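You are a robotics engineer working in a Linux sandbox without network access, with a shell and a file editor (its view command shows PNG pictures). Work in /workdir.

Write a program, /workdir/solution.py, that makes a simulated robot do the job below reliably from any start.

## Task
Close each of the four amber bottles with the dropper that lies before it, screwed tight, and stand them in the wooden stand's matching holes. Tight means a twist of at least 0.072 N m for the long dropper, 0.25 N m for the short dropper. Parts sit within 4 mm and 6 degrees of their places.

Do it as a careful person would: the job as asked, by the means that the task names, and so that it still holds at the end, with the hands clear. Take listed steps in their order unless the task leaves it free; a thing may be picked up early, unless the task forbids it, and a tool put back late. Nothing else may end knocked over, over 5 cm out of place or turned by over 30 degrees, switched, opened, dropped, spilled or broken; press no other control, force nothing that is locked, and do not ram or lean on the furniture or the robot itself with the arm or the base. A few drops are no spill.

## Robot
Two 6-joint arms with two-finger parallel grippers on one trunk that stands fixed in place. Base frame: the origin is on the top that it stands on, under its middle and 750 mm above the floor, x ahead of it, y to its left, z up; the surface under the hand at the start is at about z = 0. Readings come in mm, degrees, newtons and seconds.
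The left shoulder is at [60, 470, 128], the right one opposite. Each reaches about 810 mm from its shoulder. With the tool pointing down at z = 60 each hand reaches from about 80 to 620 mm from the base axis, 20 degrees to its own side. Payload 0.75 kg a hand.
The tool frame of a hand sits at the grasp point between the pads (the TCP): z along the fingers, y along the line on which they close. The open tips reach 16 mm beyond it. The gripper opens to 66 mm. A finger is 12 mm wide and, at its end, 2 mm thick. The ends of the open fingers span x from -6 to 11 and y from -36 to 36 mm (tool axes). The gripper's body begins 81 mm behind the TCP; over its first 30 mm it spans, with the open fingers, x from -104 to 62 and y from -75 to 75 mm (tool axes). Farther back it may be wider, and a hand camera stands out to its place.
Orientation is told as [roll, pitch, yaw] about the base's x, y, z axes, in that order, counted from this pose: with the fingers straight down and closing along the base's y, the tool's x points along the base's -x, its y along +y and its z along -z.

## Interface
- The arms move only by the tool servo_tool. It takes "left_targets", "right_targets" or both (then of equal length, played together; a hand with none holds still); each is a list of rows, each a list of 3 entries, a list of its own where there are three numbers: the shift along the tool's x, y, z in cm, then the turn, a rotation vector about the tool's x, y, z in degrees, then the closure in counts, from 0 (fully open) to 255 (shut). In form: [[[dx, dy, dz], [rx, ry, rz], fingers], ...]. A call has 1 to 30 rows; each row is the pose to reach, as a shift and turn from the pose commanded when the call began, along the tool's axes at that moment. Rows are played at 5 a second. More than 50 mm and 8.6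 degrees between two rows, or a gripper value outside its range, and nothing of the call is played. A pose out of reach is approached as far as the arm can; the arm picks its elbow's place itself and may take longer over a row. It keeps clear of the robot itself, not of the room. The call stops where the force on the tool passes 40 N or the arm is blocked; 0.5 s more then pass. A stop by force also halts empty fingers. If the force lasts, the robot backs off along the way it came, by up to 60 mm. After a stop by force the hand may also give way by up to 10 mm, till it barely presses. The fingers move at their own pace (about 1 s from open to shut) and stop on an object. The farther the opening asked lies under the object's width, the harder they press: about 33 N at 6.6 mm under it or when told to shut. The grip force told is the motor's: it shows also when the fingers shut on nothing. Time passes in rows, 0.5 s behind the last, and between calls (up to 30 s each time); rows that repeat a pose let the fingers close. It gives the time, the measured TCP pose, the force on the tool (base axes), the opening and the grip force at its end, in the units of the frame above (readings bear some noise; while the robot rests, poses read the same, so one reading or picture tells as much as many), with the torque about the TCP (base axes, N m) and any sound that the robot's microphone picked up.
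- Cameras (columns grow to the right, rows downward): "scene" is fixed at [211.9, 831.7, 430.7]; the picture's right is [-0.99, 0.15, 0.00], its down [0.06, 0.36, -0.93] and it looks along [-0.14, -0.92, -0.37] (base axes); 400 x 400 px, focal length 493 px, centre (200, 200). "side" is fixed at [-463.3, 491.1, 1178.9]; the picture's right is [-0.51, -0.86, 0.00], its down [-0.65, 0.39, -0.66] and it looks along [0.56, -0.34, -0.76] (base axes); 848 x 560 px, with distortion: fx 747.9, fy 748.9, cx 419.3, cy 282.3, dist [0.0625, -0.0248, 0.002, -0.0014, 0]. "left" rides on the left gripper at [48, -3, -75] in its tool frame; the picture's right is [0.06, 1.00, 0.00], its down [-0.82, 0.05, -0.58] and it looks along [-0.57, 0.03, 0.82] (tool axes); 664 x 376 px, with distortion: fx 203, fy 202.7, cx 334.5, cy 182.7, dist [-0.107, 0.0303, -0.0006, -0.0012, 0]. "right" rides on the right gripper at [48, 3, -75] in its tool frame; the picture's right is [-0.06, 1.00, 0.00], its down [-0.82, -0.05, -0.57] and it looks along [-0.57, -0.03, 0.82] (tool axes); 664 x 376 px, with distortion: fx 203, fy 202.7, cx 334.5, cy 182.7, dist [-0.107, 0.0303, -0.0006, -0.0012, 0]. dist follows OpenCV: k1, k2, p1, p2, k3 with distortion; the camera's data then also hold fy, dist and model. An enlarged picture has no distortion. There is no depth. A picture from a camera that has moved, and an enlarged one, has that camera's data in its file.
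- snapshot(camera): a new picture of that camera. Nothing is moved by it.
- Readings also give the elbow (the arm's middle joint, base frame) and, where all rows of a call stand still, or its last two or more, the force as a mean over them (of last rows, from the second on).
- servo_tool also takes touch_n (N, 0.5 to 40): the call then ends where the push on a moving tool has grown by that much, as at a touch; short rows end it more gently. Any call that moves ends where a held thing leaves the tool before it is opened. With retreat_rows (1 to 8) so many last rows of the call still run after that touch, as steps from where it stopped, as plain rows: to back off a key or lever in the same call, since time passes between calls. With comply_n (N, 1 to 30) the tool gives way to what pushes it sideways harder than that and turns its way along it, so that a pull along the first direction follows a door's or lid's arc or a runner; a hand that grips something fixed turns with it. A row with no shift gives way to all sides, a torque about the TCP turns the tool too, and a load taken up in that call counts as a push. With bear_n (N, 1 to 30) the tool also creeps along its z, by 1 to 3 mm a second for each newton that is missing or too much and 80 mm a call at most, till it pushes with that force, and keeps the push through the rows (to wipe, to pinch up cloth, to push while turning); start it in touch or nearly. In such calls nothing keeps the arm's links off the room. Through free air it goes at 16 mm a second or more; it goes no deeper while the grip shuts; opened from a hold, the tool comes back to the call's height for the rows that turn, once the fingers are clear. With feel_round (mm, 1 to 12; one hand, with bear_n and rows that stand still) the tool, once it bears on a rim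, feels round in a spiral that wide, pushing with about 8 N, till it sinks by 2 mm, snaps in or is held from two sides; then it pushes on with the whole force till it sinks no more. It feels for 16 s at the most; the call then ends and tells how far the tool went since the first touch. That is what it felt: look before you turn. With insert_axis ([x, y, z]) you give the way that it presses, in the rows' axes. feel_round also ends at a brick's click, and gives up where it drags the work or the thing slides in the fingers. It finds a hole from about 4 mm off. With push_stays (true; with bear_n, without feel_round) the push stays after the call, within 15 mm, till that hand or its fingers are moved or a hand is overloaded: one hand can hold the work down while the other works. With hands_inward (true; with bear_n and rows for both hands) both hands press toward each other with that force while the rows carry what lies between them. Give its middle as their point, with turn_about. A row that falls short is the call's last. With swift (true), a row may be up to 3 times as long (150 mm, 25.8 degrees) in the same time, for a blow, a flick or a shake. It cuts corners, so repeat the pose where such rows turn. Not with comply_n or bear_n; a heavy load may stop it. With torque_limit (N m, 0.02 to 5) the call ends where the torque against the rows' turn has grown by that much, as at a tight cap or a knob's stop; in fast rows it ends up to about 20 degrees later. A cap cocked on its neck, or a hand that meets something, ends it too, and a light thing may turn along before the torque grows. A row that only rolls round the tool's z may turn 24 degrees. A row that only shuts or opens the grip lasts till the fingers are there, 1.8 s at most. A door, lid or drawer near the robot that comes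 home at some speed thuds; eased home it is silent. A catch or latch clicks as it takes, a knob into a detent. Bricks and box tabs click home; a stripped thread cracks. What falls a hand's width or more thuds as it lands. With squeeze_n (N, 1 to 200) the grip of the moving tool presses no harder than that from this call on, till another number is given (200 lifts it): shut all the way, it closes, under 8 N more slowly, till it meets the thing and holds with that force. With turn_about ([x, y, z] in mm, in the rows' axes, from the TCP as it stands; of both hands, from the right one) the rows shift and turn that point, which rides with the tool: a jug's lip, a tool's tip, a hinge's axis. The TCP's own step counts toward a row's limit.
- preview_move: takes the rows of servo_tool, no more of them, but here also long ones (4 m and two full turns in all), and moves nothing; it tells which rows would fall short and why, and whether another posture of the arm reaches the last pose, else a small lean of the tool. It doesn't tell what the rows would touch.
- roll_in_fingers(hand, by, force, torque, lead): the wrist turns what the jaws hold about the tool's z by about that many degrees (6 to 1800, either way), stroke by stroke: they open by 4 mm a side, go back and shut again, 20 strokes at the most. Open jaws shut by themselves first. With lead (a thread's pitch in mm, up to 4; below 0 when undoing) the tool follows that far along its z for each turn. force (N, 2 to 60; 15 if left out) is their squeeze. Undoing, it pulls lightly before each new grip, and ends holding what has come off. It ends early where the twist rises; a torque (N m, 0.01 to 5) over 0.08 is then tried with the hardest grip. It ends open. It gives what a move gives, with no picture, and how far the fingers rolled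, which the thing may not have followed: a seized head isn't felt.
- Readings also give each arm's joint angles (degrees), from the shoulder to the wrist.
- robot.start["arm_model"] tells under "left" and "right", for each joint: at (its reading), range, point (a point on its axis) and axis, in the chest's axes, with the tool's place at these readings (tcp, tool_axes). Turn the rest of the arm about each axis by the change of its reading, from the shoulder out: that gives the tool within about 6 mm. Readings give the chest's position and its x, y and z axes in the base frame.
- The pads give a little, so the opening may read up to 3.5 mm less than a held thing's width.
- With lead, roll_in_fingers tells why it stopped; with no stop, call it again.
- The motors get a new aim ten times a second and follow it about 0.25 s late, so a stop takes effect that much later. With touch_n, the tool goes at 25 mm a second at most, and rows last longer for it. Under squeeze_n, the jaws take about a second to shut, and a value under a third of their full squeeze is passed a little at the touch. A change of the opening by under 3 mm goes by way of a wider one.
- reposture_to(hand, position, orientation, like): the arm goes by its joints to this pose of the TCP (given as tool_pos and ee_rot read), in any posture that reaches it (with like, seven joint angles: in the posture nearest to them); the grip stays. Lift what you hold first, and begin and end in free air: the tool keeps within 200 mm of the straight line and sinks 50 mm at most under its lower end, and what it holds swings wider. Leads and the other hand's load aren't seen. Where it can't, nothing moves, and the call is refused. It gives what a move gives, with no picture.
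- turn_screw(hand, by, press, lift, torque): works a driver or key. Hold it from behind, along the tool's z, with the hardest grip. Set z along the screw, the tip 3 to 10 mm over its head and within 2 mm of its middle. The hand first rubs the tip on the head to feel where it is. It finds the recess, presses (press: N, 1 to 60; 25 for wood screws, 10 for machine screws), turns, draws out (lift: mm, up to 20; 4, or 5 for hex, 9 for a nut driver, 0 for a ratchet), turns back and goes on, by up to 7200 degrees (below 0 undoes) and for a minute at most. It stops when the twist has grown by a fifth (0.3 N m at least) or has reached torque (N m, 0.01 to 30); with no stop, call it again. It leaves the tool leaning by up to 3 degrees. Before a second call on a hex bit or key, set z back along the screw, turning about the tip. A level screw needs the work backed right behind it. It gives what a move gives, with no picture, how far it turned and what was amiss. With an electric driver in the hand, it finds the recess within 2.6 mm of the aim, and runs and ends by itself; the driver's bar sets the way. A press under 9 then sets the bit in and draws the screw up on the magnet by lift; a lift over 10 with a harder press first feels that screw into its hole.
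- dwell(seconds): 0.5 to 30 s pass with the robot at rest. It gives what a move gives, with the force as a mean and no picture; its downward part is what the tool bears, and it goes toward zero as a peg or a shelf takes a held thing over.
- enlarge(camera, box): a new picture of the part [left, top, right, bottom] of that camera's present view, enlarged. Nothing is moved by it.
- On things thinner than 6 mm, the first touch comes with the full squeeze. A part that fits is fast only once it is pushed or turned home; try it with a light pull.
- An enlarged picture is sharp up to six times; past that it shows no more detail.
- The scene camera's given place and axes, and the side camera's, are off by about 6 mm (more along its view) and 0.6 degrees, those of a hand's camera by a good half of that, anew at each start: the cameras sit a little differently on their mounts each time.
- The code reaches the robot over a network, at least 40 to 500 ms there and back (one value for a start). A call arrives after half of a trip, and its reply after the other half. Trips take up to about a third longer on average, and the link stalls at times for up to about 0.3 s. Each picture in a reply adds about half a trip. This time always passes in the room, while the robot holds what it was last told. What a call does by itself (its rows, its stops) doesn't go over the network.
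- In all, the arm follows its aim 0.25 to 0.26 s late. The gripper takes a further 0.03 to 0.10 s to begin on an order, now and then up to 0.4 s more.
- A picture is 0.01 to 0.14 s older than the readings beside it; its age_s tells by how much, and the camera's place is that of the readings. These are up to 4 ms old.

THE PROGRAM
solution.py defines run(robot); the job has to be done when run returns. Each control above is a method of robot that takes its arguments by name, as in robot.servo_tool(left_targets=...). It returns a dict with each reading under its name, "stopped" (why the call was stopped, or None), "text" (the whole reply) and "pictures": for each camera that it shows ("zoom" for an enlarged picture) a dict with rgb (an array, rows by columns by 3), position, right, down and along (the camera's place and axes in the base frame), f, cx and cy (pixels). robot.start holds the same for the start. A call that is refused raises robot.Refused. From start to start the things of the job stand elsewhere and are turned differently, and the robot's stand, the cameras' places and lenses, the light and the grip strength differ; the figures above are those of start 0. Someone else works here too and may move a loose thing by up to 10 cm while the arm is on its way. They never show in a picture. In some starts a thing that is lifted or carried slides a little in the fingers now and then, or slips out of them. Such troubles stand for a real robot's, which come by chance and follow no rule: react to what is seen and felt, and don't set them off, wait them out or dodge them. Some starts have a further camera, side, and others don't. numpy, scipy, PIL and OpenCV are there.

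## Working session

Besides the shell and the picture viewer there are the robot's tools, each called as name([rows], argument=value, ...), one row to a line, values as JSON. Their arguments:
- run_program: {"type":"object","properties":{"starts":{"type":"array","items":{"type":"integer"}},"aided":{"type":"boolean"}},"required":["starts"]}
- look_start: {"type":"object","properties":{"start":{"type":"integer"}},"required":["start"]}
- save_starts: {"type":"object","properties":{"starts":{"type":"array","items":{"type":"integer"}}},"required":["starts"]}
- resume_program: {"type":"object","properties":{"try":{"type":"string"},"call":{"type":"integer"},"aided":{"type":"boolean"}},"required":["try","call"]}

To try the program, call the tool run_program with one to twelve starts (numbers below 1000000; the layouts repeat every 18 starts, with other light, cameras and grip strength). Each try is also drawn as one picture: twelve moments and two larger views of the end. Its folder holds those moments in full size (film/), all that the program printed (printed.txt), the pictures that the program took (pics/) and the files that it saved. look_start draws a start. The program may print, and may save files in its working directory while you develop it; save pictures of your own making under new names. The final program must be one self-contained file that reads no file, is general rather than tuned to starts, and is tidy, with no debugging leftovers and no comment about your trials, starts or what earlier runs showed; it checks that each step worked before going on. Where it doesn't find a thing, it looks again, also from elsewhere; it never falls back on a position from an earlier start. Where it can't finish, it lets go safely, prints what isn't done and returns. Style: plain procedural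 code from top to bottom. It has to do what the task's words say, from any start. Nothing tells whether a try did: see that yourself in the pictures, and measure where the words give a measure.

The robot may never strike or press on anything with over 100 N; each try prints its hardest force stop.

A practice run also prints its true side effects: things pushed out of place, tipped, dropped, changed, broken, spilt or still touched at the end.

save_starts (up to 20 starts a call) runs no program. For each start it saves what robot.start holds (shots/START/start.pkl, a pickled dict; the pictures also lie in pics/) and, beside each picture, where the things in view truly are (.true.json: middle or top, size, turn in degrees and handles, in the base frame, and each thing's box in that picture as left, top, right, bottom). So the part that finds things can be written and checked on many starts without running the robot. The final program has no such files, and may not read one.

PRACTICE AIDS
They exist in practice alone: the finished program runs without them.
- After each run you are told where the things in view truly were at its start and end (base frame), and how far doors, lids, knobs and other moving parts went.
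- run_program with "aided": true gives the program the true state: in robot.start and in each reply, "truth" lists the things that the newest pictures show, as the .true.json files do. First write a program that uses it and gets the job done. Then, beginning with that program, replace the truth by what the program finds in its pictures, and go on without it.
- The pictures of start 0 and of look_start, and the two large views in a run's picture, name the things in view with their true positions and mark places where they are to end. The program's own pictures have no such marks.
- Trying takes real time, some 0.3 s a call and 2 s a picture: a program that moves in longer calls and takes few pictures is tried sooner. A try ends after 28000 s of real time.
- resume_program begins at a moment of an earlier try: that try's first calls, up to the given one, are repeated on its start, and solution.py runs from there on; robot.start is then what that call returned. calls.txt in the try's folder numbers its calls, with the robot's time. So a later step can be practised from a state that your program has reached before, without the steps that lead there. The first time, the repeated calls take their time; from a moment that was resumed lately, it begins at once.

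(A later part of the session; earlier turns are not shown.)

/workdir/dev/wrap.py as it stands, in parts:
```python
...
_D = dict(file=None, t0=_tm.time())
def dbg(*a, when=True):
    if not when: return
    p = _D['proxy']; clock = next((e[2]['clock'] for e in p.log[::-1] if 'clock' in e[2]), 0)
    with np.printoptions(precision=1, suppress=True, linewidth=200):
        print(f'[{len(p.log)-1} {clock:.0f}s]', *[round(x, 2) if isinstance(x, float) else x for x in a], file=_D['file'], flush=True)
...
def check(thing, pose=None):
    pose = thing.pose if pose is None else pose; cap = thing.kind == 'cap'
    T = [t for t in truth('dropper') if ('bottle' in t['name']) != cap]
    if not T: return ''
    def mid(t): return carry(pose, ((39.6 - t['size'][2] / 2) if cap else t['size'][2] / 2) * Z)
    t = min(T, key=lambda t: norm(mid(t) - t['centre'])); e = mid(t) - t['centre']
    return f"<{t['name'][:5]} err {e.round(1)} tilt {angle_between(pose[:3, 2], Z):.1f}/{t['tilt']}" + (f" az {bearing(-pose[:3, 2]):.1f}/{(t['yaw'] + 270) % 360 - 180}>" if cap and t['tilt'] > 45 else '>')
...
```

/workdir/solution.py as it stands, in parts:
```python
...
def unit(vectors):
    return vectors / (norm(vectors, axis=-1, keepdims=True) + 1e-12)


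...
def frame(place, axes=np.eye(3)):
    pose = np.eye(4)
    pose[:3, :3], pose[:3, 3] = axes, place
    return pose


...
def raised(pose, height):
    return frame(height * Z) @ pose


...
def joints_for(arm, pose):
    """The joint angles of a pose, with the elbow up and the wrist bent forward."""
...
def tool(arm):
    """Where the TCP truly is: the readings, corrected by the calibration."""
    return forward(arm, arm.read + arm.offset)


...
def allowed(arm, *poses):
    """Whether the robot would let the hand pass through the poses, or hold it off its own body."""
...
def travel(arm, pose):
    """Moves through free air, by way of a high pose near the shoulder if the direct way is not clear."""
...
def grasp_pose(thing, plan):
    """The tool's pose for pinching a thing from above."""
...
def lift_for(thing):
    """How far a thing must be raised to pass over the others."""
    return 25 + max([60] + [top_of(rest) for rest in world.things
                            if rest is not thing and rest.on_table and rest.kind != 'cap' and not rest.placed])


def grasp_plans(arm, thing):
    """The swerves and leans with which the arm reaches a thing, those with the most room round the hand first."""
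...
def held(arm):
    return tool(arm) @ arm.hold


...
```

View /workdir/pics/m1.png

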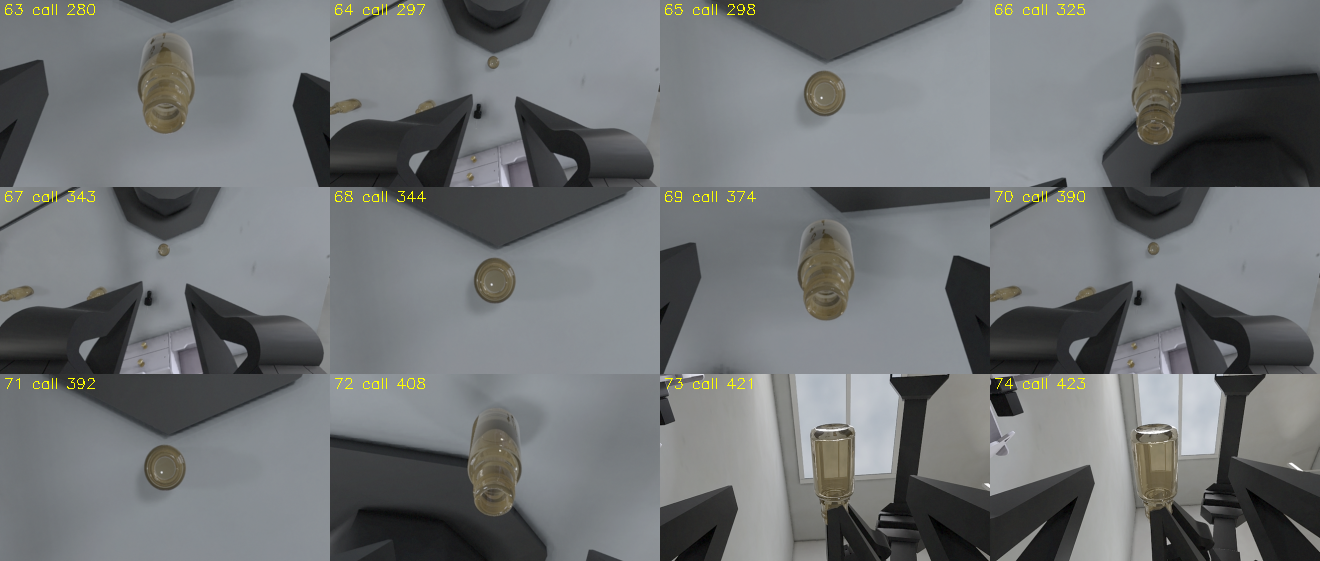

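```bash
cd /workdir && cmp solution.py dev/sol_030.py && echo same && wc -l solution.py src/*.py
```

```text
same
  1664 solution.py
   236 src/p1.py
   455 src/p2.py
   284 src/p3.py
   269 src/p4.py
   454 src/p5.py
  3362 total
```

```bash
cd /workdir && cat src/p4.py
```

```text
# ---------------------------------------------------------------- keeping clear

def hand_points(arm, opening):
    """Points on the gripper and on what it holds, in the tool frame."""
    points = [[x * (4.7 + 0.17 * back), side * (opening / 2 + out * (3 + 0.53 * back)), TIPS - back]
              for back in (0, 10, 20, 35, 50, 65, 80) for x in (-1, 1) for side in (-1, 1) for out in (0, 1)]
    for xs, ys, zs in (((-22, 22), range(-75, 76, 25), (-81, -105)), ((36, 62), (-15, 15), (-60, -90)),
                       ((-104, -65), (-21, 21), (-105, -145)), ((-30, 30), (-35, 35), (-150, -HAND))):
        points += [[x, y, z] for x in xs for y in ys for z in zs]
    if arm.load and arm.load.kind == 'cap':
        points += list(carry(arm.hold, [-arm.load.stem * Z, height_of('cap') * Z]))
    elif arm.load:
        points += list(carry(arm.hold, radius_of(arm.load.kind) * np.array([X, Y, -X, -Y])))
    return np.array(points)


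def posts(skip=None):
    """What stands on the table, as upright cylinders: x, y, radius and top."""
    found = [[0, 0, 58, 70], [-15, 0, 40, 900]] + [[*arm.shoulder[:2], 55, 170] for arm in world.arms]
    for thing in world.things:
        if thing is skip or not thing.on_table:
            continue
        if thing.kind == 'cap':
            found += [[*carry(thing.pose, along * Z)[:2], 10.5, 21] for along in (8, 20, 32)]
            found += [[*carry(thing.pose, -along * Z)[:2], 4, 14] for along in np.arange(5, thing.stem, 8)]
        else:
            found.append([*thing.pose[:2, 3], radius_of(thing.kind), thing.pose[2, 3] + top_of(thing)])
    return np.array(found)


def clutter_gap(points, edge):
    """How near points come to the clutter at the back of the table, which begins at x = edge."""
    left = points[points[:, 1] > -90]
    return min(np.maximum(edge + behind - left[:, 0], left[:, 2] - height).min(initial=np.inf)
               for behind, height in ((0, 130), (15, 185), (65, 300)))


def clearance(arm, poses, opening, target=None):
    """How near the hand comes to the other hand, to the clutter and to the things, but for its target."""
    points = np.vstack([carry(pose, hand_points(arm, opening)) for pose in poses])
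    cylinders = posts(target)
    beside = norm(points[:, None, :2] - cylinders[:, :2], axis=2) - cylinders[:, 2]
    mate = carry(tool(other(arm)), hand_points(other(arm), other(arm).width))
    edge = max(world.far_edge, middle_of(target)[0] + 45) if target else world.far_edge
    return min(np.maximum(beside, points[:, 2:] - cylinders[:, 3]).min(), clutter_gap(points, edge),
               norm(points[::3, None] - mate, axis=2).min() - 15)


def drawn_back(arm, pose):
    """The joint angles of a pose, drawn straight back till the hand is clear of the clutter."""
    while clutter_gap(carry(pose, hand_points(arm, arm.width)), world.far_edge) < 15:
        pose = frame(-10 * X) @ pose
    return joints_for(arm, pose)


def travel(arm, pose):
    """Moves through free air, by way of a high pose near the shoulder if the direct way is not clear."""
    if np.abs(joints_for(arm, pose) - arm.read - arm.offset).max() < 1.5:
        return
    start, end = drawn_back(arm, tool(arm)), drawn_back(arm, pose)

    def high(q):
        wrist = q[4] + (q[1] + q[2] - 80) * np.cos(np.radians(q[3]))
        return np.array([q[0], -4, 84, q[3], np.clip(wrist, 25, 120), q[5]])

    routes, gaps = [[start, end], [start, high((start + end) / 2), end], [start, high(start), high(end), end]], []
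    for route in routes:
        path = [q for a, b in zip(route, route[1:]) for q in np.linspace(a, b, 12)]
        gaps.append(min(clearance(arm, [forward(arm, q) for q in path[1:-1]], arm.width), 15))
        if gaps[-1] == 15:
            break
    dbg('travel', arm.name, np.array(gaps), start, end, when=gaps[0] < 15)
    swing(arm, *[forward(arm, q) for q in routes[int(np.argmax(gaps))]], pose)


# ---------------------------------------------------------------- picking up and putting down

PINCH_OPENING = 38
BELOW_LIP = {'large': 43, 'slim': 39, 'squat': 39}  # where a bottle is gripped from the side


def fallen(thing):
    return thing.kind != 'cap' and lies(thing)


def opening_for(thing):
    return OPEN if fallen(thing) else PINCH_OPENING


def grasp_height(thing):
    """Where on its axis a thing is picked up: by the collar, by the neck or, a fallen bottle, by the body."""
    if thing.kind == 'cap':
        return COLLAR / 2
    return height_of(thing.kind) - (BELOW_LIP[thing.kind] if lies(thing) else 4 if thing.dropper else 6.5)


def grasp_pose(thing, plan):
    """The tool's pose for pinching a thing from above."""
    azimuth, depth, lean = plan.outward, 6, np.radians(plan.lean)
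    if lies(thing):
        azimuth = bearing(thing.pose[:3, 2] if fallen(thing) else -thing.pose[:3, 2])
        depth = (radius_of(thing.kind) - 3.5 - 4.7 * np.sin(lean)) / np.cos(lean)
    axes = pointing(azimuth + plan.swerve, 90 - plan.lean)
    return frame(carry(thing.pose, grasp_height(thing) * Z), axes) @ frame((depth - TIPS) * Z)


def lift_for(thing):
    """How far a thing must be raised to pass over the others."""
    return 25 + max([60] + [top_of(rest) for rest in world.things
                            if rest is not thing and rest.on_table and rest.kind != 'cap' and not rest.placed])


def grasp_plans(arm, thing):
    """The swerves and leans with which the arm reaches a thing, those with the most room round the hand first."""
    plans, outward = [], bearing(thing.pose[:3, 3] - arm.shoulder)
    swerves, cost = ((0, -14, 14), 0.8) if lies(thing) else (range(-150, 151, 15), 0.01)
    for swerve in swerves:
        for lean in (0, 10) if fallen(thing) else (0, 10, 20, 30):
            plan = SimpleNamespace(outward=outward, swerve=swerve, lean=lean)
            pose = grasp_pose(thing, plan)
            if within_reach(arm, pose, 3) and within_reach(arm, raised(pose, lift_for(thing) + 10), 3):
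                room = clearance(arm, [pose], opening_for(thing), thing)
                failures = sum(angle_between(pose[:3, 0], axes[:, 0]) < 8 for axes in thing.blocked)
                plan.merit = min(room, 18) - 0.15 * lean - cost * abs(swerve) - 6 * failures
                plans.append(plan)
    return sorted(plans, key=lambda plan: -plan.merit)


def sight(arm, thing):
    """Takes the pose of a thing on the table anew from a close picture."""
    if lies(thing):
        kind, spread = thing.kind, [2, 6, 6, 6, 1.5]
        guess = lying(kind, middle_of(thing), bearing(-thing.pose[:3, 2]), thing.dip)
    elif thing.dropper:
        kind, spread, guess = 'cap', [6, 6, 2, 0.5, 0.5], cap_on(thing, frame(thing.pose[:3, 3]))
    else:
        kind, spread, guess = thing.kind, [6, 6, 2, 0.3, 0.3], standing(thing.pose[:3, 3])
    view = look_at(arm, carry(guess, [[0, 0, 0], [0, 0, height_of(kind)]]), radius_of(kind) + 14)
    pose, share = fit_shape(view, kind, guess, spread, span=14)
    if kind != thing.kind:
        pose = pose @ inv(cap_on(thing, np.eye(4)))
    dbg('sight', thing.kind, share, pose[:3, 3] - thing.pose[:3, 3], check(thing, pose))
    if share < (0.55 if kind == 'cap' else 0.4):
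        thing.missing = True
        raise Trouble(f'the {thing.name} is not where it was')
    thing.pose = pose


def centred(hold, height):
    """A round thing's pose in the tool frame after flat fingers have closed on it at a height on its axis."""
    axis = unit(hold[:3, 2] * [1, 0, 1])
    return frame(carry(hold, height * Z) * [1, 0, 1], np.c_[np.cross(Y, axis), Y, axis]) @ frame(-height * Z)


def grip(arm, thing, pose, height):
    """Shuts the fingers on a thing that has the given pose, at a height on its axis."""
    arm.load, arm.hold, thing.on_table = thing, centred(inv(tool(arm)) @ pose, height), False
    fingers(arm, 0)
    dbg('gripped', arm.name, arm.width)


def let_go(arm, opening=PINCH_OPENING):
    arm.load = None
    fingers(arm, opening)


def held(arm):
    return tool(arm) @ arm.hold


def from_side(arm):
    """Whether the arm holds a bottle by its body."""
    return bool(arm.load) and arm.load.kind != 'cap' and abs(arm.hold[0, 2]) > 0.8


def sight_held(arm):
    """Takes the pose of the thing in a hand anew if it has slid or turned in the fingers."""
    thing = arm.load
    if thing.kind == 'cap' or from_side(arm):
        kind, part = thing.kind, np.eye(4)
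    elif thing.tight:
        kind, part = 'cap', cap_on(thing, np.eye(4))
    else:
        return
    ends = [[0, 0, 0], [0, 0, height_of(kind)]]
    view = look_at(arm, carry(held(arm) @ part, ends + [[0, 0, -20]]), radius_of(kind) + 8)
    slide = slide_of(view, kind, held(arm) @ part)
    dbg('slide', arm.name, thing.kind, float(slide), arm.width, check(thing, held(arm)))
    if slide > 3.2:
        arm.hold = arm.hold @ frame(-(slide + 1) * Z)
    if from_side(arm):
        guess = held(arm)
        pose, share = fit_shape(view, kind, guess, [0.5, 0.5, 2, 0.3, 5], pivot=inv(arm.hold)[2, 3])
        dbg('held', arm.name, share, (inv(guess) @ pose)[:3, 3], turn_of((inv(guess) @ pose)[:3, :3]), check(arm.load, guess), check(arm.load, pose))
        if share > 0.62 and angle_between(pose[:3, 2], guess[:3, 2]) > 8:
            arm.hold = inv(tool(arm)) @ pose


def pick(arm, thing):
    """Picks a thing up from the table and lifts it over the others."""
    plans, lift = grasp_plans(arm, thing), lift_for(thing)
    if plans:
        travel(arm, raised(grasp_pose(thing, plans[0]), lift))
    for plan in plans:
        grasp = grasp_pose(thing, plan)
        if allowed(arm, raised(grasp, lift), grasp):
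            break
    else:
        raise Trouble(f'the {thing.name} is out of reach')
    dbg('pick', arm.name, thing.kind, plan.swerve, plan.lean, plan.merit)
    if plan is not plans[0]:
        travel(arm, raised(grasp, lift))
    if lies(thing) or thing.dropper:
        fingers(arm, opening_for(thing))
        glide(arm, raised(grasp, 55))
        sight(arm, thing)
    else:
        fingers(arm, OPEN)
        glide(arm, frame(max(30 - 1.5 * plan.lean, 0) * unit(grasp[:3, 0] * [1, 1, 0])) @ raised(grasp, 45))
        sight(arm, thing)
        fingers(arm, PINCH_OPENING)
    grasp = grasp_pose(thing, plan)
    over = raised(grasp, 40 if thing.dropper or fallen(thing) else 24)
    glide(arm, over)
    settle(arm, over, 2)
    if all(glide(arm, raised(grasp, 0.3), stride=10) > 6 for _ in range(2)):
        thing.missing = True
        thing.blocked.append(grasp[:3, :3])
        raise Trouble(f'something is in the way of the fingers at the {thing.name}')
    settle(arm, grasp)
    dbg('at grasp', (inv(grasp) @ tool(arm))[:3, 3], check(thing))
    grip(arm, thing, thing.pose, grasp_height(thing))
    glide(arm, raised(grasp, lift), stride=20)
    if fallen(thing):
        world.mismatch = world.mismatch_above = np.zeros(3)
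        stand_by(arm)
    if thing.kind != 'cap':
        sight_held(arm)


def upright(arm, place, height, azimuth):
    """The tool pose that holds a bottle upright with its point at `height` on a place."""
    lean = np.degrees(np.arctan2(-arm.hold[0, 2], -arm.hold[2, 2]))
    return frame(place, pointing(azimuth, 90 - lean)) @ frame(-carry(arm.hold, height * Z))


def set_down(arm):
    """Puts the held thing on a free spot that both hands reach."""
    thing, cylinders = arm.load, posts()
    spots = [np.array([x, y, 0]) for x in range(150, 311, 20) for y in range(-60, 41, 20)
             if all(norm([x, y] - mate.shoulder[:2]) < 530 for mate in world.arms)]
    spot = max(spots, key=lambda spot: min((norm(cylinders[:, :2] - spot[:2], axis=1) - cylinders[:, 2]).min(), 80)
               - norm(spot - [220, -10, 0]) / 20)

    def on_spot():
        if thing.kind == 'cap':
            return lying('cap', spot - thing.stem / 2 * X, 0, thing.dip) @ inv(arm.hold)
        return upright(arm, spot, 0, bearing(spot - arm.shoulder))

    travel(arm, raised(on_spot(), lift_for(thing)))
    sight_held(arm)
    glide(arm, raised(on_spot(), 18))
    touch_down(arm, raised(on_spot(), 18), lambda: tool(arm)[2, 3])
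    dbg('set down', held(arm)[:3, 3] - spot, check(thing, held(arm)))
    thing.pose, thing.on_table = held(arm) if thing.kind == 'cap' else standing(held(arm)[:3, 3]), True
    let_go(arm, np.clip(arm.width + 18, PINCH_OPENING, OPEN))
    glide(arm, raised(tool(arm), 70), stride=20)
```

```bash
cd /workdir && cat src/p1.py | sed -n 60,236p
```

```text
def bearing(vector):
    return np.degrees(np.arctan2(vector[1], vector[0]))


def angle_between(a, b):
    return np.degrees(np.arctan2(norm(np.cross(a, b)), a @ b))


def pointing(azimuth, pitch=90, roll=0):
    """Tool axes that point along an azimuth, `pitch` below the horizontal."""
    return turn(azimuth * Z) @ turn((90 + pitch) * Y) @ turn(roll * Z)


def forward(arm, q):
    """The TCP's pose at joint angles q."""
    waist, forearm = turn(q[0] * Z), turn((q[1] + q[2]) * Y)
    wrist = arm.shoulder + waist @ (UPPER_ARM * turn(q[1] * Y)[:, 2] + FOREARM * forearm[:, 2])
    axes = waist @ forearm @ turn(q[3] * Z) @ turn(q[4] * Y) @ turn(q[5] * Z)
    return frame(wrist + HAND * axes[:, 2], axes)


def joints_for(arm, pose):
    """The joint angles of a pose, with the elbow up and the wrist bent forward."""
    wrist = pose[:3, 3] - HAND * pose[:3, 2] - arm.shoulder
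    cosine = (wrist @ wrist - UPPER_ARM ** 2 - FOREARM ** 2) / (2 * UPPER_ARM * FOREARM)
    elbow = np.arccos(np.clip(cosine, -1, 1))
    shoulder = (np.arctan2(norm(wrist[:2]), wrist[2])
                - np.arctan2(FOREARM * np.sin(elbow), UPPER_ARM + FOREARM * np.cos(elbow)))
    rest = (turn(bearing(wrist) * Z) @ turn(np.degrees(shoulder + elbow) * Y)).T @ pose[:3, :3]
    return np.array([bearing(wrist), np.degrees(shoulder), np.degrees(elbow), bearing(rest[:, 2]),
                     angle_between(rest[:, 2], Z), bearing([-rest[2, 0], rest[2, 1]])])


def within_reach(arm, pose, margin=0):
    q = joints_for(arm, pose) - arm.offset
    return bool(np.all((q > LOWEST + margin) & (q < HIGHEST - margin)))


# ---------------------------------------------------------------- moving

def note(reply):
    """Keeps the readings of a reply."""
    for arm in world.arms:
        axes = Rotation.from_euler('xyz', reply[arm.name + '_ee_rot'], degrees=True).as_matrix()
        arm.read = joints_for(arm, frame(reply[arm.name + '_tool_pos'], axes @ DOWN))
        arm.width = reply[arm.name + '_gripper_width']
    return reply


def as_rows(arm, steps):
    """The robot's form of a list of (shift, turn) steps."""
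    return {arm.name + '_targets': [[(np.array(shift) / 10).tolist(), np.array(swivel, float).tolist(), arm.grip]
                                    for shift, swivel in steps]}


def servo(arm, steps, **options):
    """Plays steps of (shift, turn) from the pose commanded last. Checks that nothing held was lost."""
    reply = note(world.robot.servo_tool(**as_rows(arm, steps), **options))
    if reply['stopped']:
        arm.side = np.zeros(6)
    for hand in world.arms:
        if hand.load and hand.width < 5:
            lost, hand.load = hand.load, None
            lost.pose, lost.missing = tool(hand) @ hand.hold, other(hand).load is not lost
            if lost.missing and lost.dropper and not lost.tight:
                lost.dropper.missing, lost.dropper = True, None
            raise Trouble(f'the {hand.name} hand lost the {lost.name}')
    return reply


def other(arm):
    return world.arms[arm is world.arms[0]]


def tool(arm):
    """Where the TCP truly is: the readings, corrected by the calibration."""
    return forward(arm, arm.read + arm.offset)


def steps_between(a, b, stride):
    shift, swivel = norm(b[:3, 3] - a[:3, 3]), norm(turn_of(a[:3, :3].T @ b[:3, :3]))
    return int(max(shift / stride, swivel / 7.5)) + 1


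def play(arm, path):
    """Leads the arm through a list of joint angles, aiming each joint ahead by its slack."""
    while path:
        q, side = arm.read, arm.side
        aim = q + SLACK * side
        back, rows = inv(forward(arm, aim)), []
        while path and len(rows) < 22:
            goal, path = path[0] - arm.offset, path[1:]
            side = np.clip(side + (goal - q) / 0.04, -1, 1)
            q, last, aim = goal, aim, goal + SLACK * side
            count = steps_between(forward(arm, last), forward(arm, aim), 45)
            for between in np.linspace(last, aim, count + 1)[1:]:
                step = back @ forward(arm, between)
                rows.append((step[:3, 3], turn_of(step[:3, :3])))
        arm.side = side
        if servo(arm, rows + rows[-1:] * (0 if path else 2))['stopped']:
            raise Trouble(f'the {arm.name} arm was stopped')


def glide(arm, pose, stride=30):
    """Moves the TCP along a straight line, `stride` mm a row. Tells how far short of the pose it ends."""
    start = tool(arm)
    shift, swivel = pose[:3, 3] - start[:3, 3], turn_of(pose[:3, :3] @ start[:3, :3].T)
    parts = np.linspace(0, 1, steps_between(start, pose, stride) + 1)[1:]
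    poses = [frame(start[:3, 3] + part * shift, turn(part * swivel) @ start[:3, :3]) for part in parts]
    play(arm, [joints_for(arm, between) for between in poses])
    return norm(tool(arm)[:3, 3] - pose[:3, 3])


def joint_path(arm, start, end):
    count = 1
    while True:
        path = list(np.linspace(start, end, count + 1))
        poses = [forward(arm, q) for q in path]
        if all(steps_between(a, b, 36) == 1 for a, b in zip(poses, poses[1:])):
            return path[1:]
        count += 1 + count // 8


def swing(arm, *poses):
    """Moves through free air joint by joint, by way of the given poses."""
    stops = [arm.read + arm.offset] + [joints_for(arm, pose) for pose in poses]
    play(arm, [q for a, b in zip(stops, stops[1:]) for q in joint_path(arm, a, b)])
    if norm(tool(arm)[:3, 3] - poses[-1][:3, 3]) > 20:
        raise Trouble(f'the {arm.name} arm was held up on its way')


def allowed(arm, *poses):
    """Whether the robot would let the hand pass through the poses, or hold it off its own body."""
    stops = [arm.read] + [joints_for(arm, pose) - arm.offset for pose in poses]
    steps = [inv(forward(arm, arm.read)) @ forward(arm, q)
             for a, b in zip(stops, stops[1:]) for q in np.linspace(a, b, 6)[1:]]
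    reply = world.robot.preview_move(**as_rows(arm, [(step[:3, 3], turn_of(step[:3, :3])) for step in steps]))
    dbg('preview', reply['text'][:200], when='fall short' in reply['text'])
    return 'fall short' not in reply['text']


def settle(arm, pose, tolerance=1.0):
    """Works off what friction has left of a move in free air."""
    for _ in range(3):
        error = inv(tool(arm)) @ pose
        if norm(error[:3, 3]) < tolerance and norm(turn_of(error[:3, :3])) < 0.6 * tolerance:
            return
        glide(arm, pose)


def touch_down(arm, pose, level, lowest=-np.inf):
    """Lowers the hand from a pose in short steps till its load bears on something, then eases off.

    `level` tells how high the load is, and `lowest` where that is low enough. Gives the last level.
    """
    levels = [level()]
    while len(levels) < 3 or (levels[-2] - levels[-1] > 2.5 and levels[-1] > lowest and len(levels) < 11):
        if len(levels) > 2:
            pose = tool(arm)
        glide(arm, raised(pose, tool(arm)[2, 3] - pose[2, 3] - 6), stride=4)
        levels.append(level())
    dbg(' touch', np.array(levels))
    glide(arm, raised(tool(arm), max(10 - levels[-3] + levels[-1], 0)), stride=4)
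    return levels[-1]


def roll(arm, angle, pace=23, press=0, **options):
    """Rolls the hand to an angle of its last joint, `pace` degrees a row, pressed `press` mm ahead."""
    parts = np.linspace(0, angle - arm.read[5], int(abs(angle - arm.read[5]) / pace) + 2)
    return servo(arm, [(press * Z, part * Z) for part in parts], **options)


def fingers(arm, opening, squeeze=200):
    """Sets the fingers' opening; 0 shuts them on what is between them."""
    arm.grip = max(int(round(255 * (1 - opening / OPEN))), 0)
    servo(arm, np.zeros((2, 2, 3)), squeeze_n=squeeze)
```

```bash
cd /workdir && ls runs/030_start534 runs/028_start516 | head -30; cat runs/030_start534/printed.txt; grep -n -i "short\|robot's body\|blocked" runs/030_start534/calls.txt | head -20; sed -n 1,5p runs/030_start534/calls.txt | cut -c1-300
```

```text
runs/028_start516:
calls.txt
film
film.png
pics
printed.txt
solution.py

runs/030_start534:
calls.txt
film
film.png
pics
printed.txt
solution.py
Trouble: something is in the way of the fingers at the slim bottle.
Trouble: something is in the way of the fingers at the slim bottle.
Trouble: something is in the way of the fingers at the slim bottle.
Trouble: the squat bottle is not where it was.
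Trouble: the collar does not go over the neck.
1 2.1 s servo_tool
2 4.8 s servo_tool
3 7.3 s servo_tool
4 7.6 s enlarge
5 11.4 s servo_tool
```

```bash
cd /workdir && sed -n 330,454p src/p5.py
```

```text
    if norm(carry(bottle.pose, height_of(bottle.kind) * Z) - floor() - height_of(bottle.kind) * Z) > 7:
        raise Trouble(f'the {bottle.name} does not sit in its hole')
    bottle.placed = True
    glide(arm, over_hole(clear))


# ---------------------------------------------------------------- the job

def choose_worker(bottle, dropper):
    """The hand that has more room at both parts; the right one if even, since it also serves the stand."""
    def merit(arm):
        on_bottle, on_dropper = grasp_plans(arm, bottle), grasp_plans(arm, dropper)
        if not on_dropper:
            return -1000
        return min(on_dropper[0].merit, on_bottle[0].merit if on_bottle else 0, 12) + 3 * (arm.name == 'right')

    return max(world.arms, key=merit)


def next_step(bottle, dropper, hole):
    """Does the one step that is due, going by where the bottle and its dropper are. True when all are done."""
    right = world.arms[1]
    carrier = next((arm for arm in world.arms if arm.load is bottle), None)
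    if bottle.missing:
        find_again(bottle)
    elif dropper.missing:
        find_again(dropper)
    elif carrier is None:
        arm = right if bottle.tight else choose_worker(bottle, dropper)
        if fallen(bottle):  # the hand that picks it up has it by the body, and so is its holder
            arm = other(arm)
        if not grasp_plans(arm, bottle):
            arm = other(arm)
        stand_by(other(arm))
        pick(arm, bottle)
    elif not from_side(carrier):
        if bottle.tight and carrier is right:
            put_in_stand(right, hole)
        elif bottle.tight or not grasp_plans(carrier, dropper):
            set_down(carrier)
        else:
            hand_over(carrier, other(carrier))
    elif other(carrier).load:
        insert(other(carrier), carrier)
    elif bottle.dropper and not bottle.tight:
        screw(other(carrier), carrier)
    elif bottle.tight or not grasp_plans(other(carrier), dropper):
        take_back(other(carrier), carrier)
    else:
        stand_by(carrier)
        pick(other(carrier), dropper)
    return bottle.placed


def put_away():
    """Does one step toward empty hands. True when they are empty."""
    for arm in sorted(world.arms, key=from_side):
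        if from_side(arm):
            take_back(other(arm), arm)
        elif arm.load:
            stand_by(other(arm))
            set_down(arm)
        else:
            continue
        return False
    return True


def draw_back():
    """Parts the hands and takes them clear after a step has failed."""
    for arm in sorted(world.arms, key=from_side):
        servo(arm, np.zeros((5, 2, 3)))
        if arm.load is None or (arm.load is other(arm).load and not from_side(arm)):
            level = abs(tool(arm)[2, 2]) < 0.5
            let_go(arm, max(arm.width, OPEN if level else PINCH_OPENING))
            if level:
                glide(arm, tool(arm) @ frame(-45 * Z), stride=15)
                continue
        if not from_side(arm):
            glide(arm, raised(tool(arm), np.clip(330 - tool(arm)[2, 3], 0, 110)), stride=15)
    return True


def persist(step, *parts):
    """Repeats a step till it tells that all is done, drawing back after each failure. False if it never does."""
    failures, failed = 0, False
    for _ in range(40):
        try:
            if failed:
                draw_back()
            failed = False
            if step(*parts):
                return True
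        except (Trouble, world.robot.Refused, ValueError, cv2.error) as trouble:
            print(f'Trouble: {trouble}.')
            dbg('TROUBLE', trouble)
            failures, failed = failures + 1, True
            if failures > 4:
                break
    return False


def look_round():
    world.things = []
    world.pairs = find_things()
    find_stand(world.arms[1])
    behind_parts = max(middle_of(thing)[0] for thing in world.things) + 45
    world.far_edge = max(world.far_edge, min(behind_parts, world.stand[0, 3] + 70))
    return True


def run(robot):
    get_ready(robot)
    if not (persist(withdraw) and persist(look_round)):
        print('Not done: no bottle is closed, since the things were not all found.')
        return
    for hole, (bottle, dropper) in enumerate(world.pairs):
        dbg('=====', hole, bottle.kind)
        if not persist(next_step, bottle, dropper, hole):
            print(f'Not done: the {bottle.name} is not closed and in its hole.')
            persist(draw_back)
            if not persist(put_away):
                print('Not done: the remaining bottles, since a hand could not put its load down.')
                return
    persist(withdraw)
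```

```bash
cd /workdir && cat dev/build.sh; cat dev/wrap.py; sed -n 1,60p dev/x5.py; sed -n 1,58p src/p1.py
```

```text
#!/bin/bash
# build.sh [extra.py] ; RESUME="('run',n)" for resume ; FINAL=1 for the clean program
cd /workdir
if [ -n "$FINAL" ]; then cat src/p[0-9].py | grep -v '^ *dbg(' > solution.py; else
{ cat src/p[0-9].py $1; echo "_RESUME = ${RESUME:-None}"; cat dev/wrap.py; } > solution.py; fi
python3 -m py_compile solution.py


# ======== DEV WRAPPER (not part of the final program) ========
import pickle as _pk, os as _os, json as _js, glob as _gl, time as _tm, traceback as _tb
class _Proxy:
    def __init__(s, robot, old=None, upto=0, folder=None):
        s._r = robot; s.Refused = getattr(robot, 'Refused', Exception); s.log = []; s.old = old; s.upto = upto
        s.start = old[0][2] if old else robot.start
        s.log.append(('start', {}, s.start))
    def __getattr__(s, name):
        def call(**kw):
            n = len(s.log)
            if s.old and n <= s.upto:
                if s.old[n][0] != name: raise SystemExit(f'replay mismatch at {n}: {s.old[n][0]} vs {name}')
                s.log.append(s.old[n]); r = dict(s.old[n][2])
                if 'pictures' in r: r['pictures'] = {k: dict(p, rgb=cv2.imdecode(p['rgb'], 1)) for k, p in r['pictures'].items()}
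                return r
            if s._r is None: raise SystemExit('end of replay')
            r = getattr(s._r, name)(**kw)
            c = {k: v for k, v in r.items() if k != 'pictures'}
            if r.get('pictures'): c['pictures'] = {k: dict(p, rgb=cv2.imencode('.png', p['rgb'])[1]) for k, p in r['pictures'].items()}
            s.log.append((name, kw, c))
            if name == 'servo_tool' and r['stopped']: dbg('STOP', r['stopped'][:150])
            for l in r['text'].split('\n'):
                if 'sound' in l or 'heard' in l: dbg('SOUND', l[:150])
            _watch(r)
            return r
        return call
_D = dict(file=None, t0=_tm.time())
def dbg(*a, when=True):
    if not when: return
    p = _D['proxy']; clock = next((e[2]['clock'] for e in p.log[::-1] if 'clock' in e[2]), 0)
    with np.printoptions(precision=1, suppress=True, linewidth=200):
        print(f'[{len(p.log)-1} {clock:.0f}s]', *[round(x, 2) if isinstance(x, float) else x for x in a], file=_D['file'], flush=True)
def truth(word):
    p = _D['proxy']
    for e in p.log[::-1]:
        if e[2].get('truth') is not None: return [t for t in e[2]['truth'] if word in t['name']]
    return []
_fit0 = fit_shape
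def fit_shape(view, kind, *a, **k):
    pose, share = _fit0(view, kind, *a, **k)
    pts = contour(kind, (inv(pose) @ view.pose)[:3, 3])[0]
    _D.setdefault('fits', []).append((view.n, kind, pixels(view, carry(pose, pts)), share))
    return pose, share
_look0 = look
def look(arm, box):
    v = _look0(arm, box); v.n = len(_D['proxy'].log) - 1; return v
def view_of(n):
    p = _D['proxy']; name, kw, r = p.old[n]; pic = dict(r['pictures']['zoom']); pic['rgb'] = cv2.imdecode(pic['rgb'], 1)
    keep = world.robot; world.robot = SimpleNamespace(enlarge=lambda **k: dict(pictures=dict(zoom=pic)))
    v = _look0(world.arms[kw['camera'] == 'right'], kw['box']); world.robot = keep; v.n = n; v.rgb = pic['rgb']; return v
def all_truth(word):
    p = _D['proxy']; return list({tuple(t['centre']): t for e in (p.old or p.log) for t in e[2].get('truth') or [] if word in t['name']}.values())
def check(thing, pose=None):
    pose = thing.pose if pose is None else pose; cap = thing.kind == 'cap'
    T = [t for t in truth('dropper') if ('bottle' in t['name']) != cap]
    if not T: return ''
    def mid(t): return carry(pose, ((39.6 - t['size'][2] / 2) if cap else t['size'][2] / 2) * Z)
    t = min(T, key=lambda t: norm(mid(t) - t['centre'])); e = mid(t) - t['centre']
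    return f"<{t['name'][:5]} err {e.round(1)} tilt {angle_between(pose[:3, 2], Z):.1f}/{t['tilt']}" + (f" az {bearing(-pose[:3, 2]):.1f}/{(t['yaw'] + 270) % 360 - 180}>" if cap and t['tilt'] > 45 else '>')
def _lifted():
    T = [t for t in truth('dropper') if t['centre'][2] > 100]
    return next((t for t in T if 'bottle' in t['name']), None), next((t for t in T if 'bottle' not in t['name']), None)
def true_gap():
    b, d = _lifted()
    if not b or not d: return '<none>'
    g = d['centre'][2] + d['size'][2] / 2 - 39.6 - b['centre'][2] - b['size'][2] / 2
    return f"<gap {g:.1f} xy {np.subtract(d['centre'], b['centre'])[:2]} tilt {d['tilt']}/{b['tilt']} yaw {(b['yaw'] - d['yaw']) % 360:.0f}>"
def true_foot(bottle, hole):
    S = truth('stand'); T = truth('dropper bottle')
    if not S or not T: return '<none>'
    f = np.array(S[0]['centre']) * [1, 1, 0] - turn(S[0]['yaw'] * Z)[:, 0] * HOLES[hole][1] + HOLE_FLOOR * Z
    t = min(T, key=lambda t: norm((t['centre'] - f)[:2]))
    return f"<foot {t['centre'] - f - t['size'][2] / 2 * Z} tilt {t['tilt']}>"
def _watch(r):
    old = _D.setdefault('at', {})
    for t in r.get('truth') or []:
        if 'dropper' in t['name'] or 'stand' in t['name']:
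            key = (t['name'], t['size'][2]); near = old.setdefault(key, [])
            if t['centre'][2] < t['size'][2] / 2 + 2 and (t['centre'][2] < 16 or 'bottle' in t['name']) and all(norm(np.subtract(t['centre'], c)) > 8 for c in near):
                near.append(t['centre']); dbg('  T', t['name'], t['centre'], t['yaw'], t.get('tilt'), when=len(_D['proxy'].log) > 46)
_run0 = run
def run(robot):
    old, upto = None, 0
    if _RESUME: old, upto = _pk.load(open(f'/workdir/runs/{_RESUME[0]}/log.pkl', 'rb')), _RESUME[1]
    _D['proxy'] = p = _Proxy(robot, old, upto); _D['file'] = open('dbg.txt', 'w') if robot else None
    try: _run0(p)
    except Exception: dbg(_tb.format_exc()); print(_tb.format_exc()[-600:])
    finally:
        if robot: _pk.dump(p.log, open('log.pkl', 'wb')); _pk.dump(_D.get('fits', []), open('fits.pkl', 'wb')); dbg('real', _tm.time() - _D['t0'])


# experiment: map where the collar goes over the neck
import os as _o
_S = int(_o.getcwd().split('start')[-1])
_HOLE = {504: 0, 510: 0, 401: 0, 309: 0, 230: 1, 212: 3, 500: 3, 201: 2}
class _End(Exception): pass
_step = next_step
def next_step(b, d, h):
    return True if h != _HOLE.get(_S, 0) else _step(b, d, h)
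def seat(worker, holder):
    kind = holder.load.kind
    grid = [(x, y) for x in (-1.4, 0, 1.4, 2.8) for y in (-2.8, -1.4, 0, 1.4, 2.8)] + [(0, 0)] * 2 + [(.7, .7), (.7, -.7)]
    np.random.RandomState(1).shuffle(grid)
    def off():
        return held(worker)[:3, 3] - carry(presented(holder), height_of(kind) * Z)
    for aside in [(0, 0)] + grid:
        goal = over_neck(worker, frame(np.r_[aside, 0]) @ presented(holder), kind, 4)
        glide(worker, goal, stride=8)
        settle(worker, goal, 0.8)
        trace = []
        def level():
            trace.append(np.round(off(), 2).tolist())
            return collar_gap(worker, holder)
        before = true_gap()
        gap = touch_down(worker, goal, level)
        dbg('GRID', worker.name, list(aside), str(trace), before, true_gap())
        glide(worker, raised(tool(worker), 11 - collar_gap(worker, holder)), stride=6)
    raise _End()
"""Closes four dropper bottles and stands them in their wooden stand.

Two hands cannot both reach a small bottle on the table, so each one is closed in the air: the
worker hand gives it to the holder hand, fetches the dropper, sets it in and screws it tight.
Poses are 4x4 matrices in the base frame; lengths are in mm and angles in degrees.
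"""
from types import SimpleNamespace

import cv2
import numpy as np
from numpy.linalg import inv, norm
from scipy.ndimage import gaussian_filter1d, map_coordinates
from scipy.optimize import least_squares
from scipy.spatial.transform import Rotation

X, Y, Z = np.eye(3)
DOWN = np.diag([-1.0, 1.0, -1.0])

# The arm. Joints: waist, shoulder, elbow, forearm roll, wrist, hand roll.
UPPER_ARM, FOREARM, HAND = 305.9, 300.0, 199.7
LOWEST = np.array([-170, -85, 12, -168, 20, -170])
HIGHEST = np.array([170, 76, 150, 168, 122, 170])
SLACK = np.array([0.1, 0.5, 0.35, 0.11, 0.11, 0.14])  # how far friction keeps a joint behind its aim
OPEN, TIPS = 66.0, 16.0

world = SimpleNamespace()


class Trouble(Exception):
    """A step did not work."""


# ---------------------------------------------------------------- geometry

def unit(vectors):
    return vectors / (norm(vectors, axis=-1, keepdims=True) + 1e-12)


def turn(vector):
    return cv2.Rodrigues(np.radians(np.array(vector, float)))[0]


def turn_of(axes):
    return Rotation.from_matrix(axes).as_rotvec(degrees=True)


def frame(place, axes=np.eye(3)):
    pose = np.eye(4)
    pose[:3, :3], pose[:3, 3] = axes, place
    return pose


def carry(pose, points):
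    return np.asarray(points) @ pose[:3, :3].T + pose[:3, 3]


def raised(pose, height):
    return frame(height * Z) @ pose
```

```bash
cd /workdir && cat > dev/x6.py <<'EOF'


# experiment: why the fingers stop short at the slim bottle beside the left base
class _End(BaseException): pass
_step = next_step
def next_step(b, d, h):
    return True if h != 1 else _step(b, d, h)
_glide = glide
def glide(arm, pose, stride=30):
    short = _glide(arm, pose, stride)
    if short > 5: dbg('SHORT', short, pose[:3, 3], tool(arm)[:3, 3], _D['proxy'].log[-1][2]['text'][:700].replace('\n', ' | '))
    return short
_pick = pick
def pick(arm, thing):
    plans, lift = grasp_plans(arm, thing), lift_for(thing)
    if not thing.blocked:
        travel(arm, raised(grasp_pose(thing, plans[0]), lift))
        _keep = dbg
        for plan in plans[:22]:
            g = grasp_pose(thing, plan)
            inward = unit((arm.shoulder - g[:3, 3]) * [1, 1, 0])
            res = [int(allowed(arm, raised(g, lift), frame(s) @ g)) for s in (0 * Z, -10 * Z, 5 * inward, 10 * inward, 20 * inward)]
            dbg('PLAN', arm.name, plan.swerve, plan.lean, plan.merit, res, joints_for(arm, g))
    _pick(arm, thing)
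    dbg('PICKED', check(thing, held(arm)))
    raise _End()
_run1 = run
def run(robot):
    try: _run1(robot)
    except _End: pass
EOF
dev/build.sh dev/x6.py
```

```text
(no output)
```

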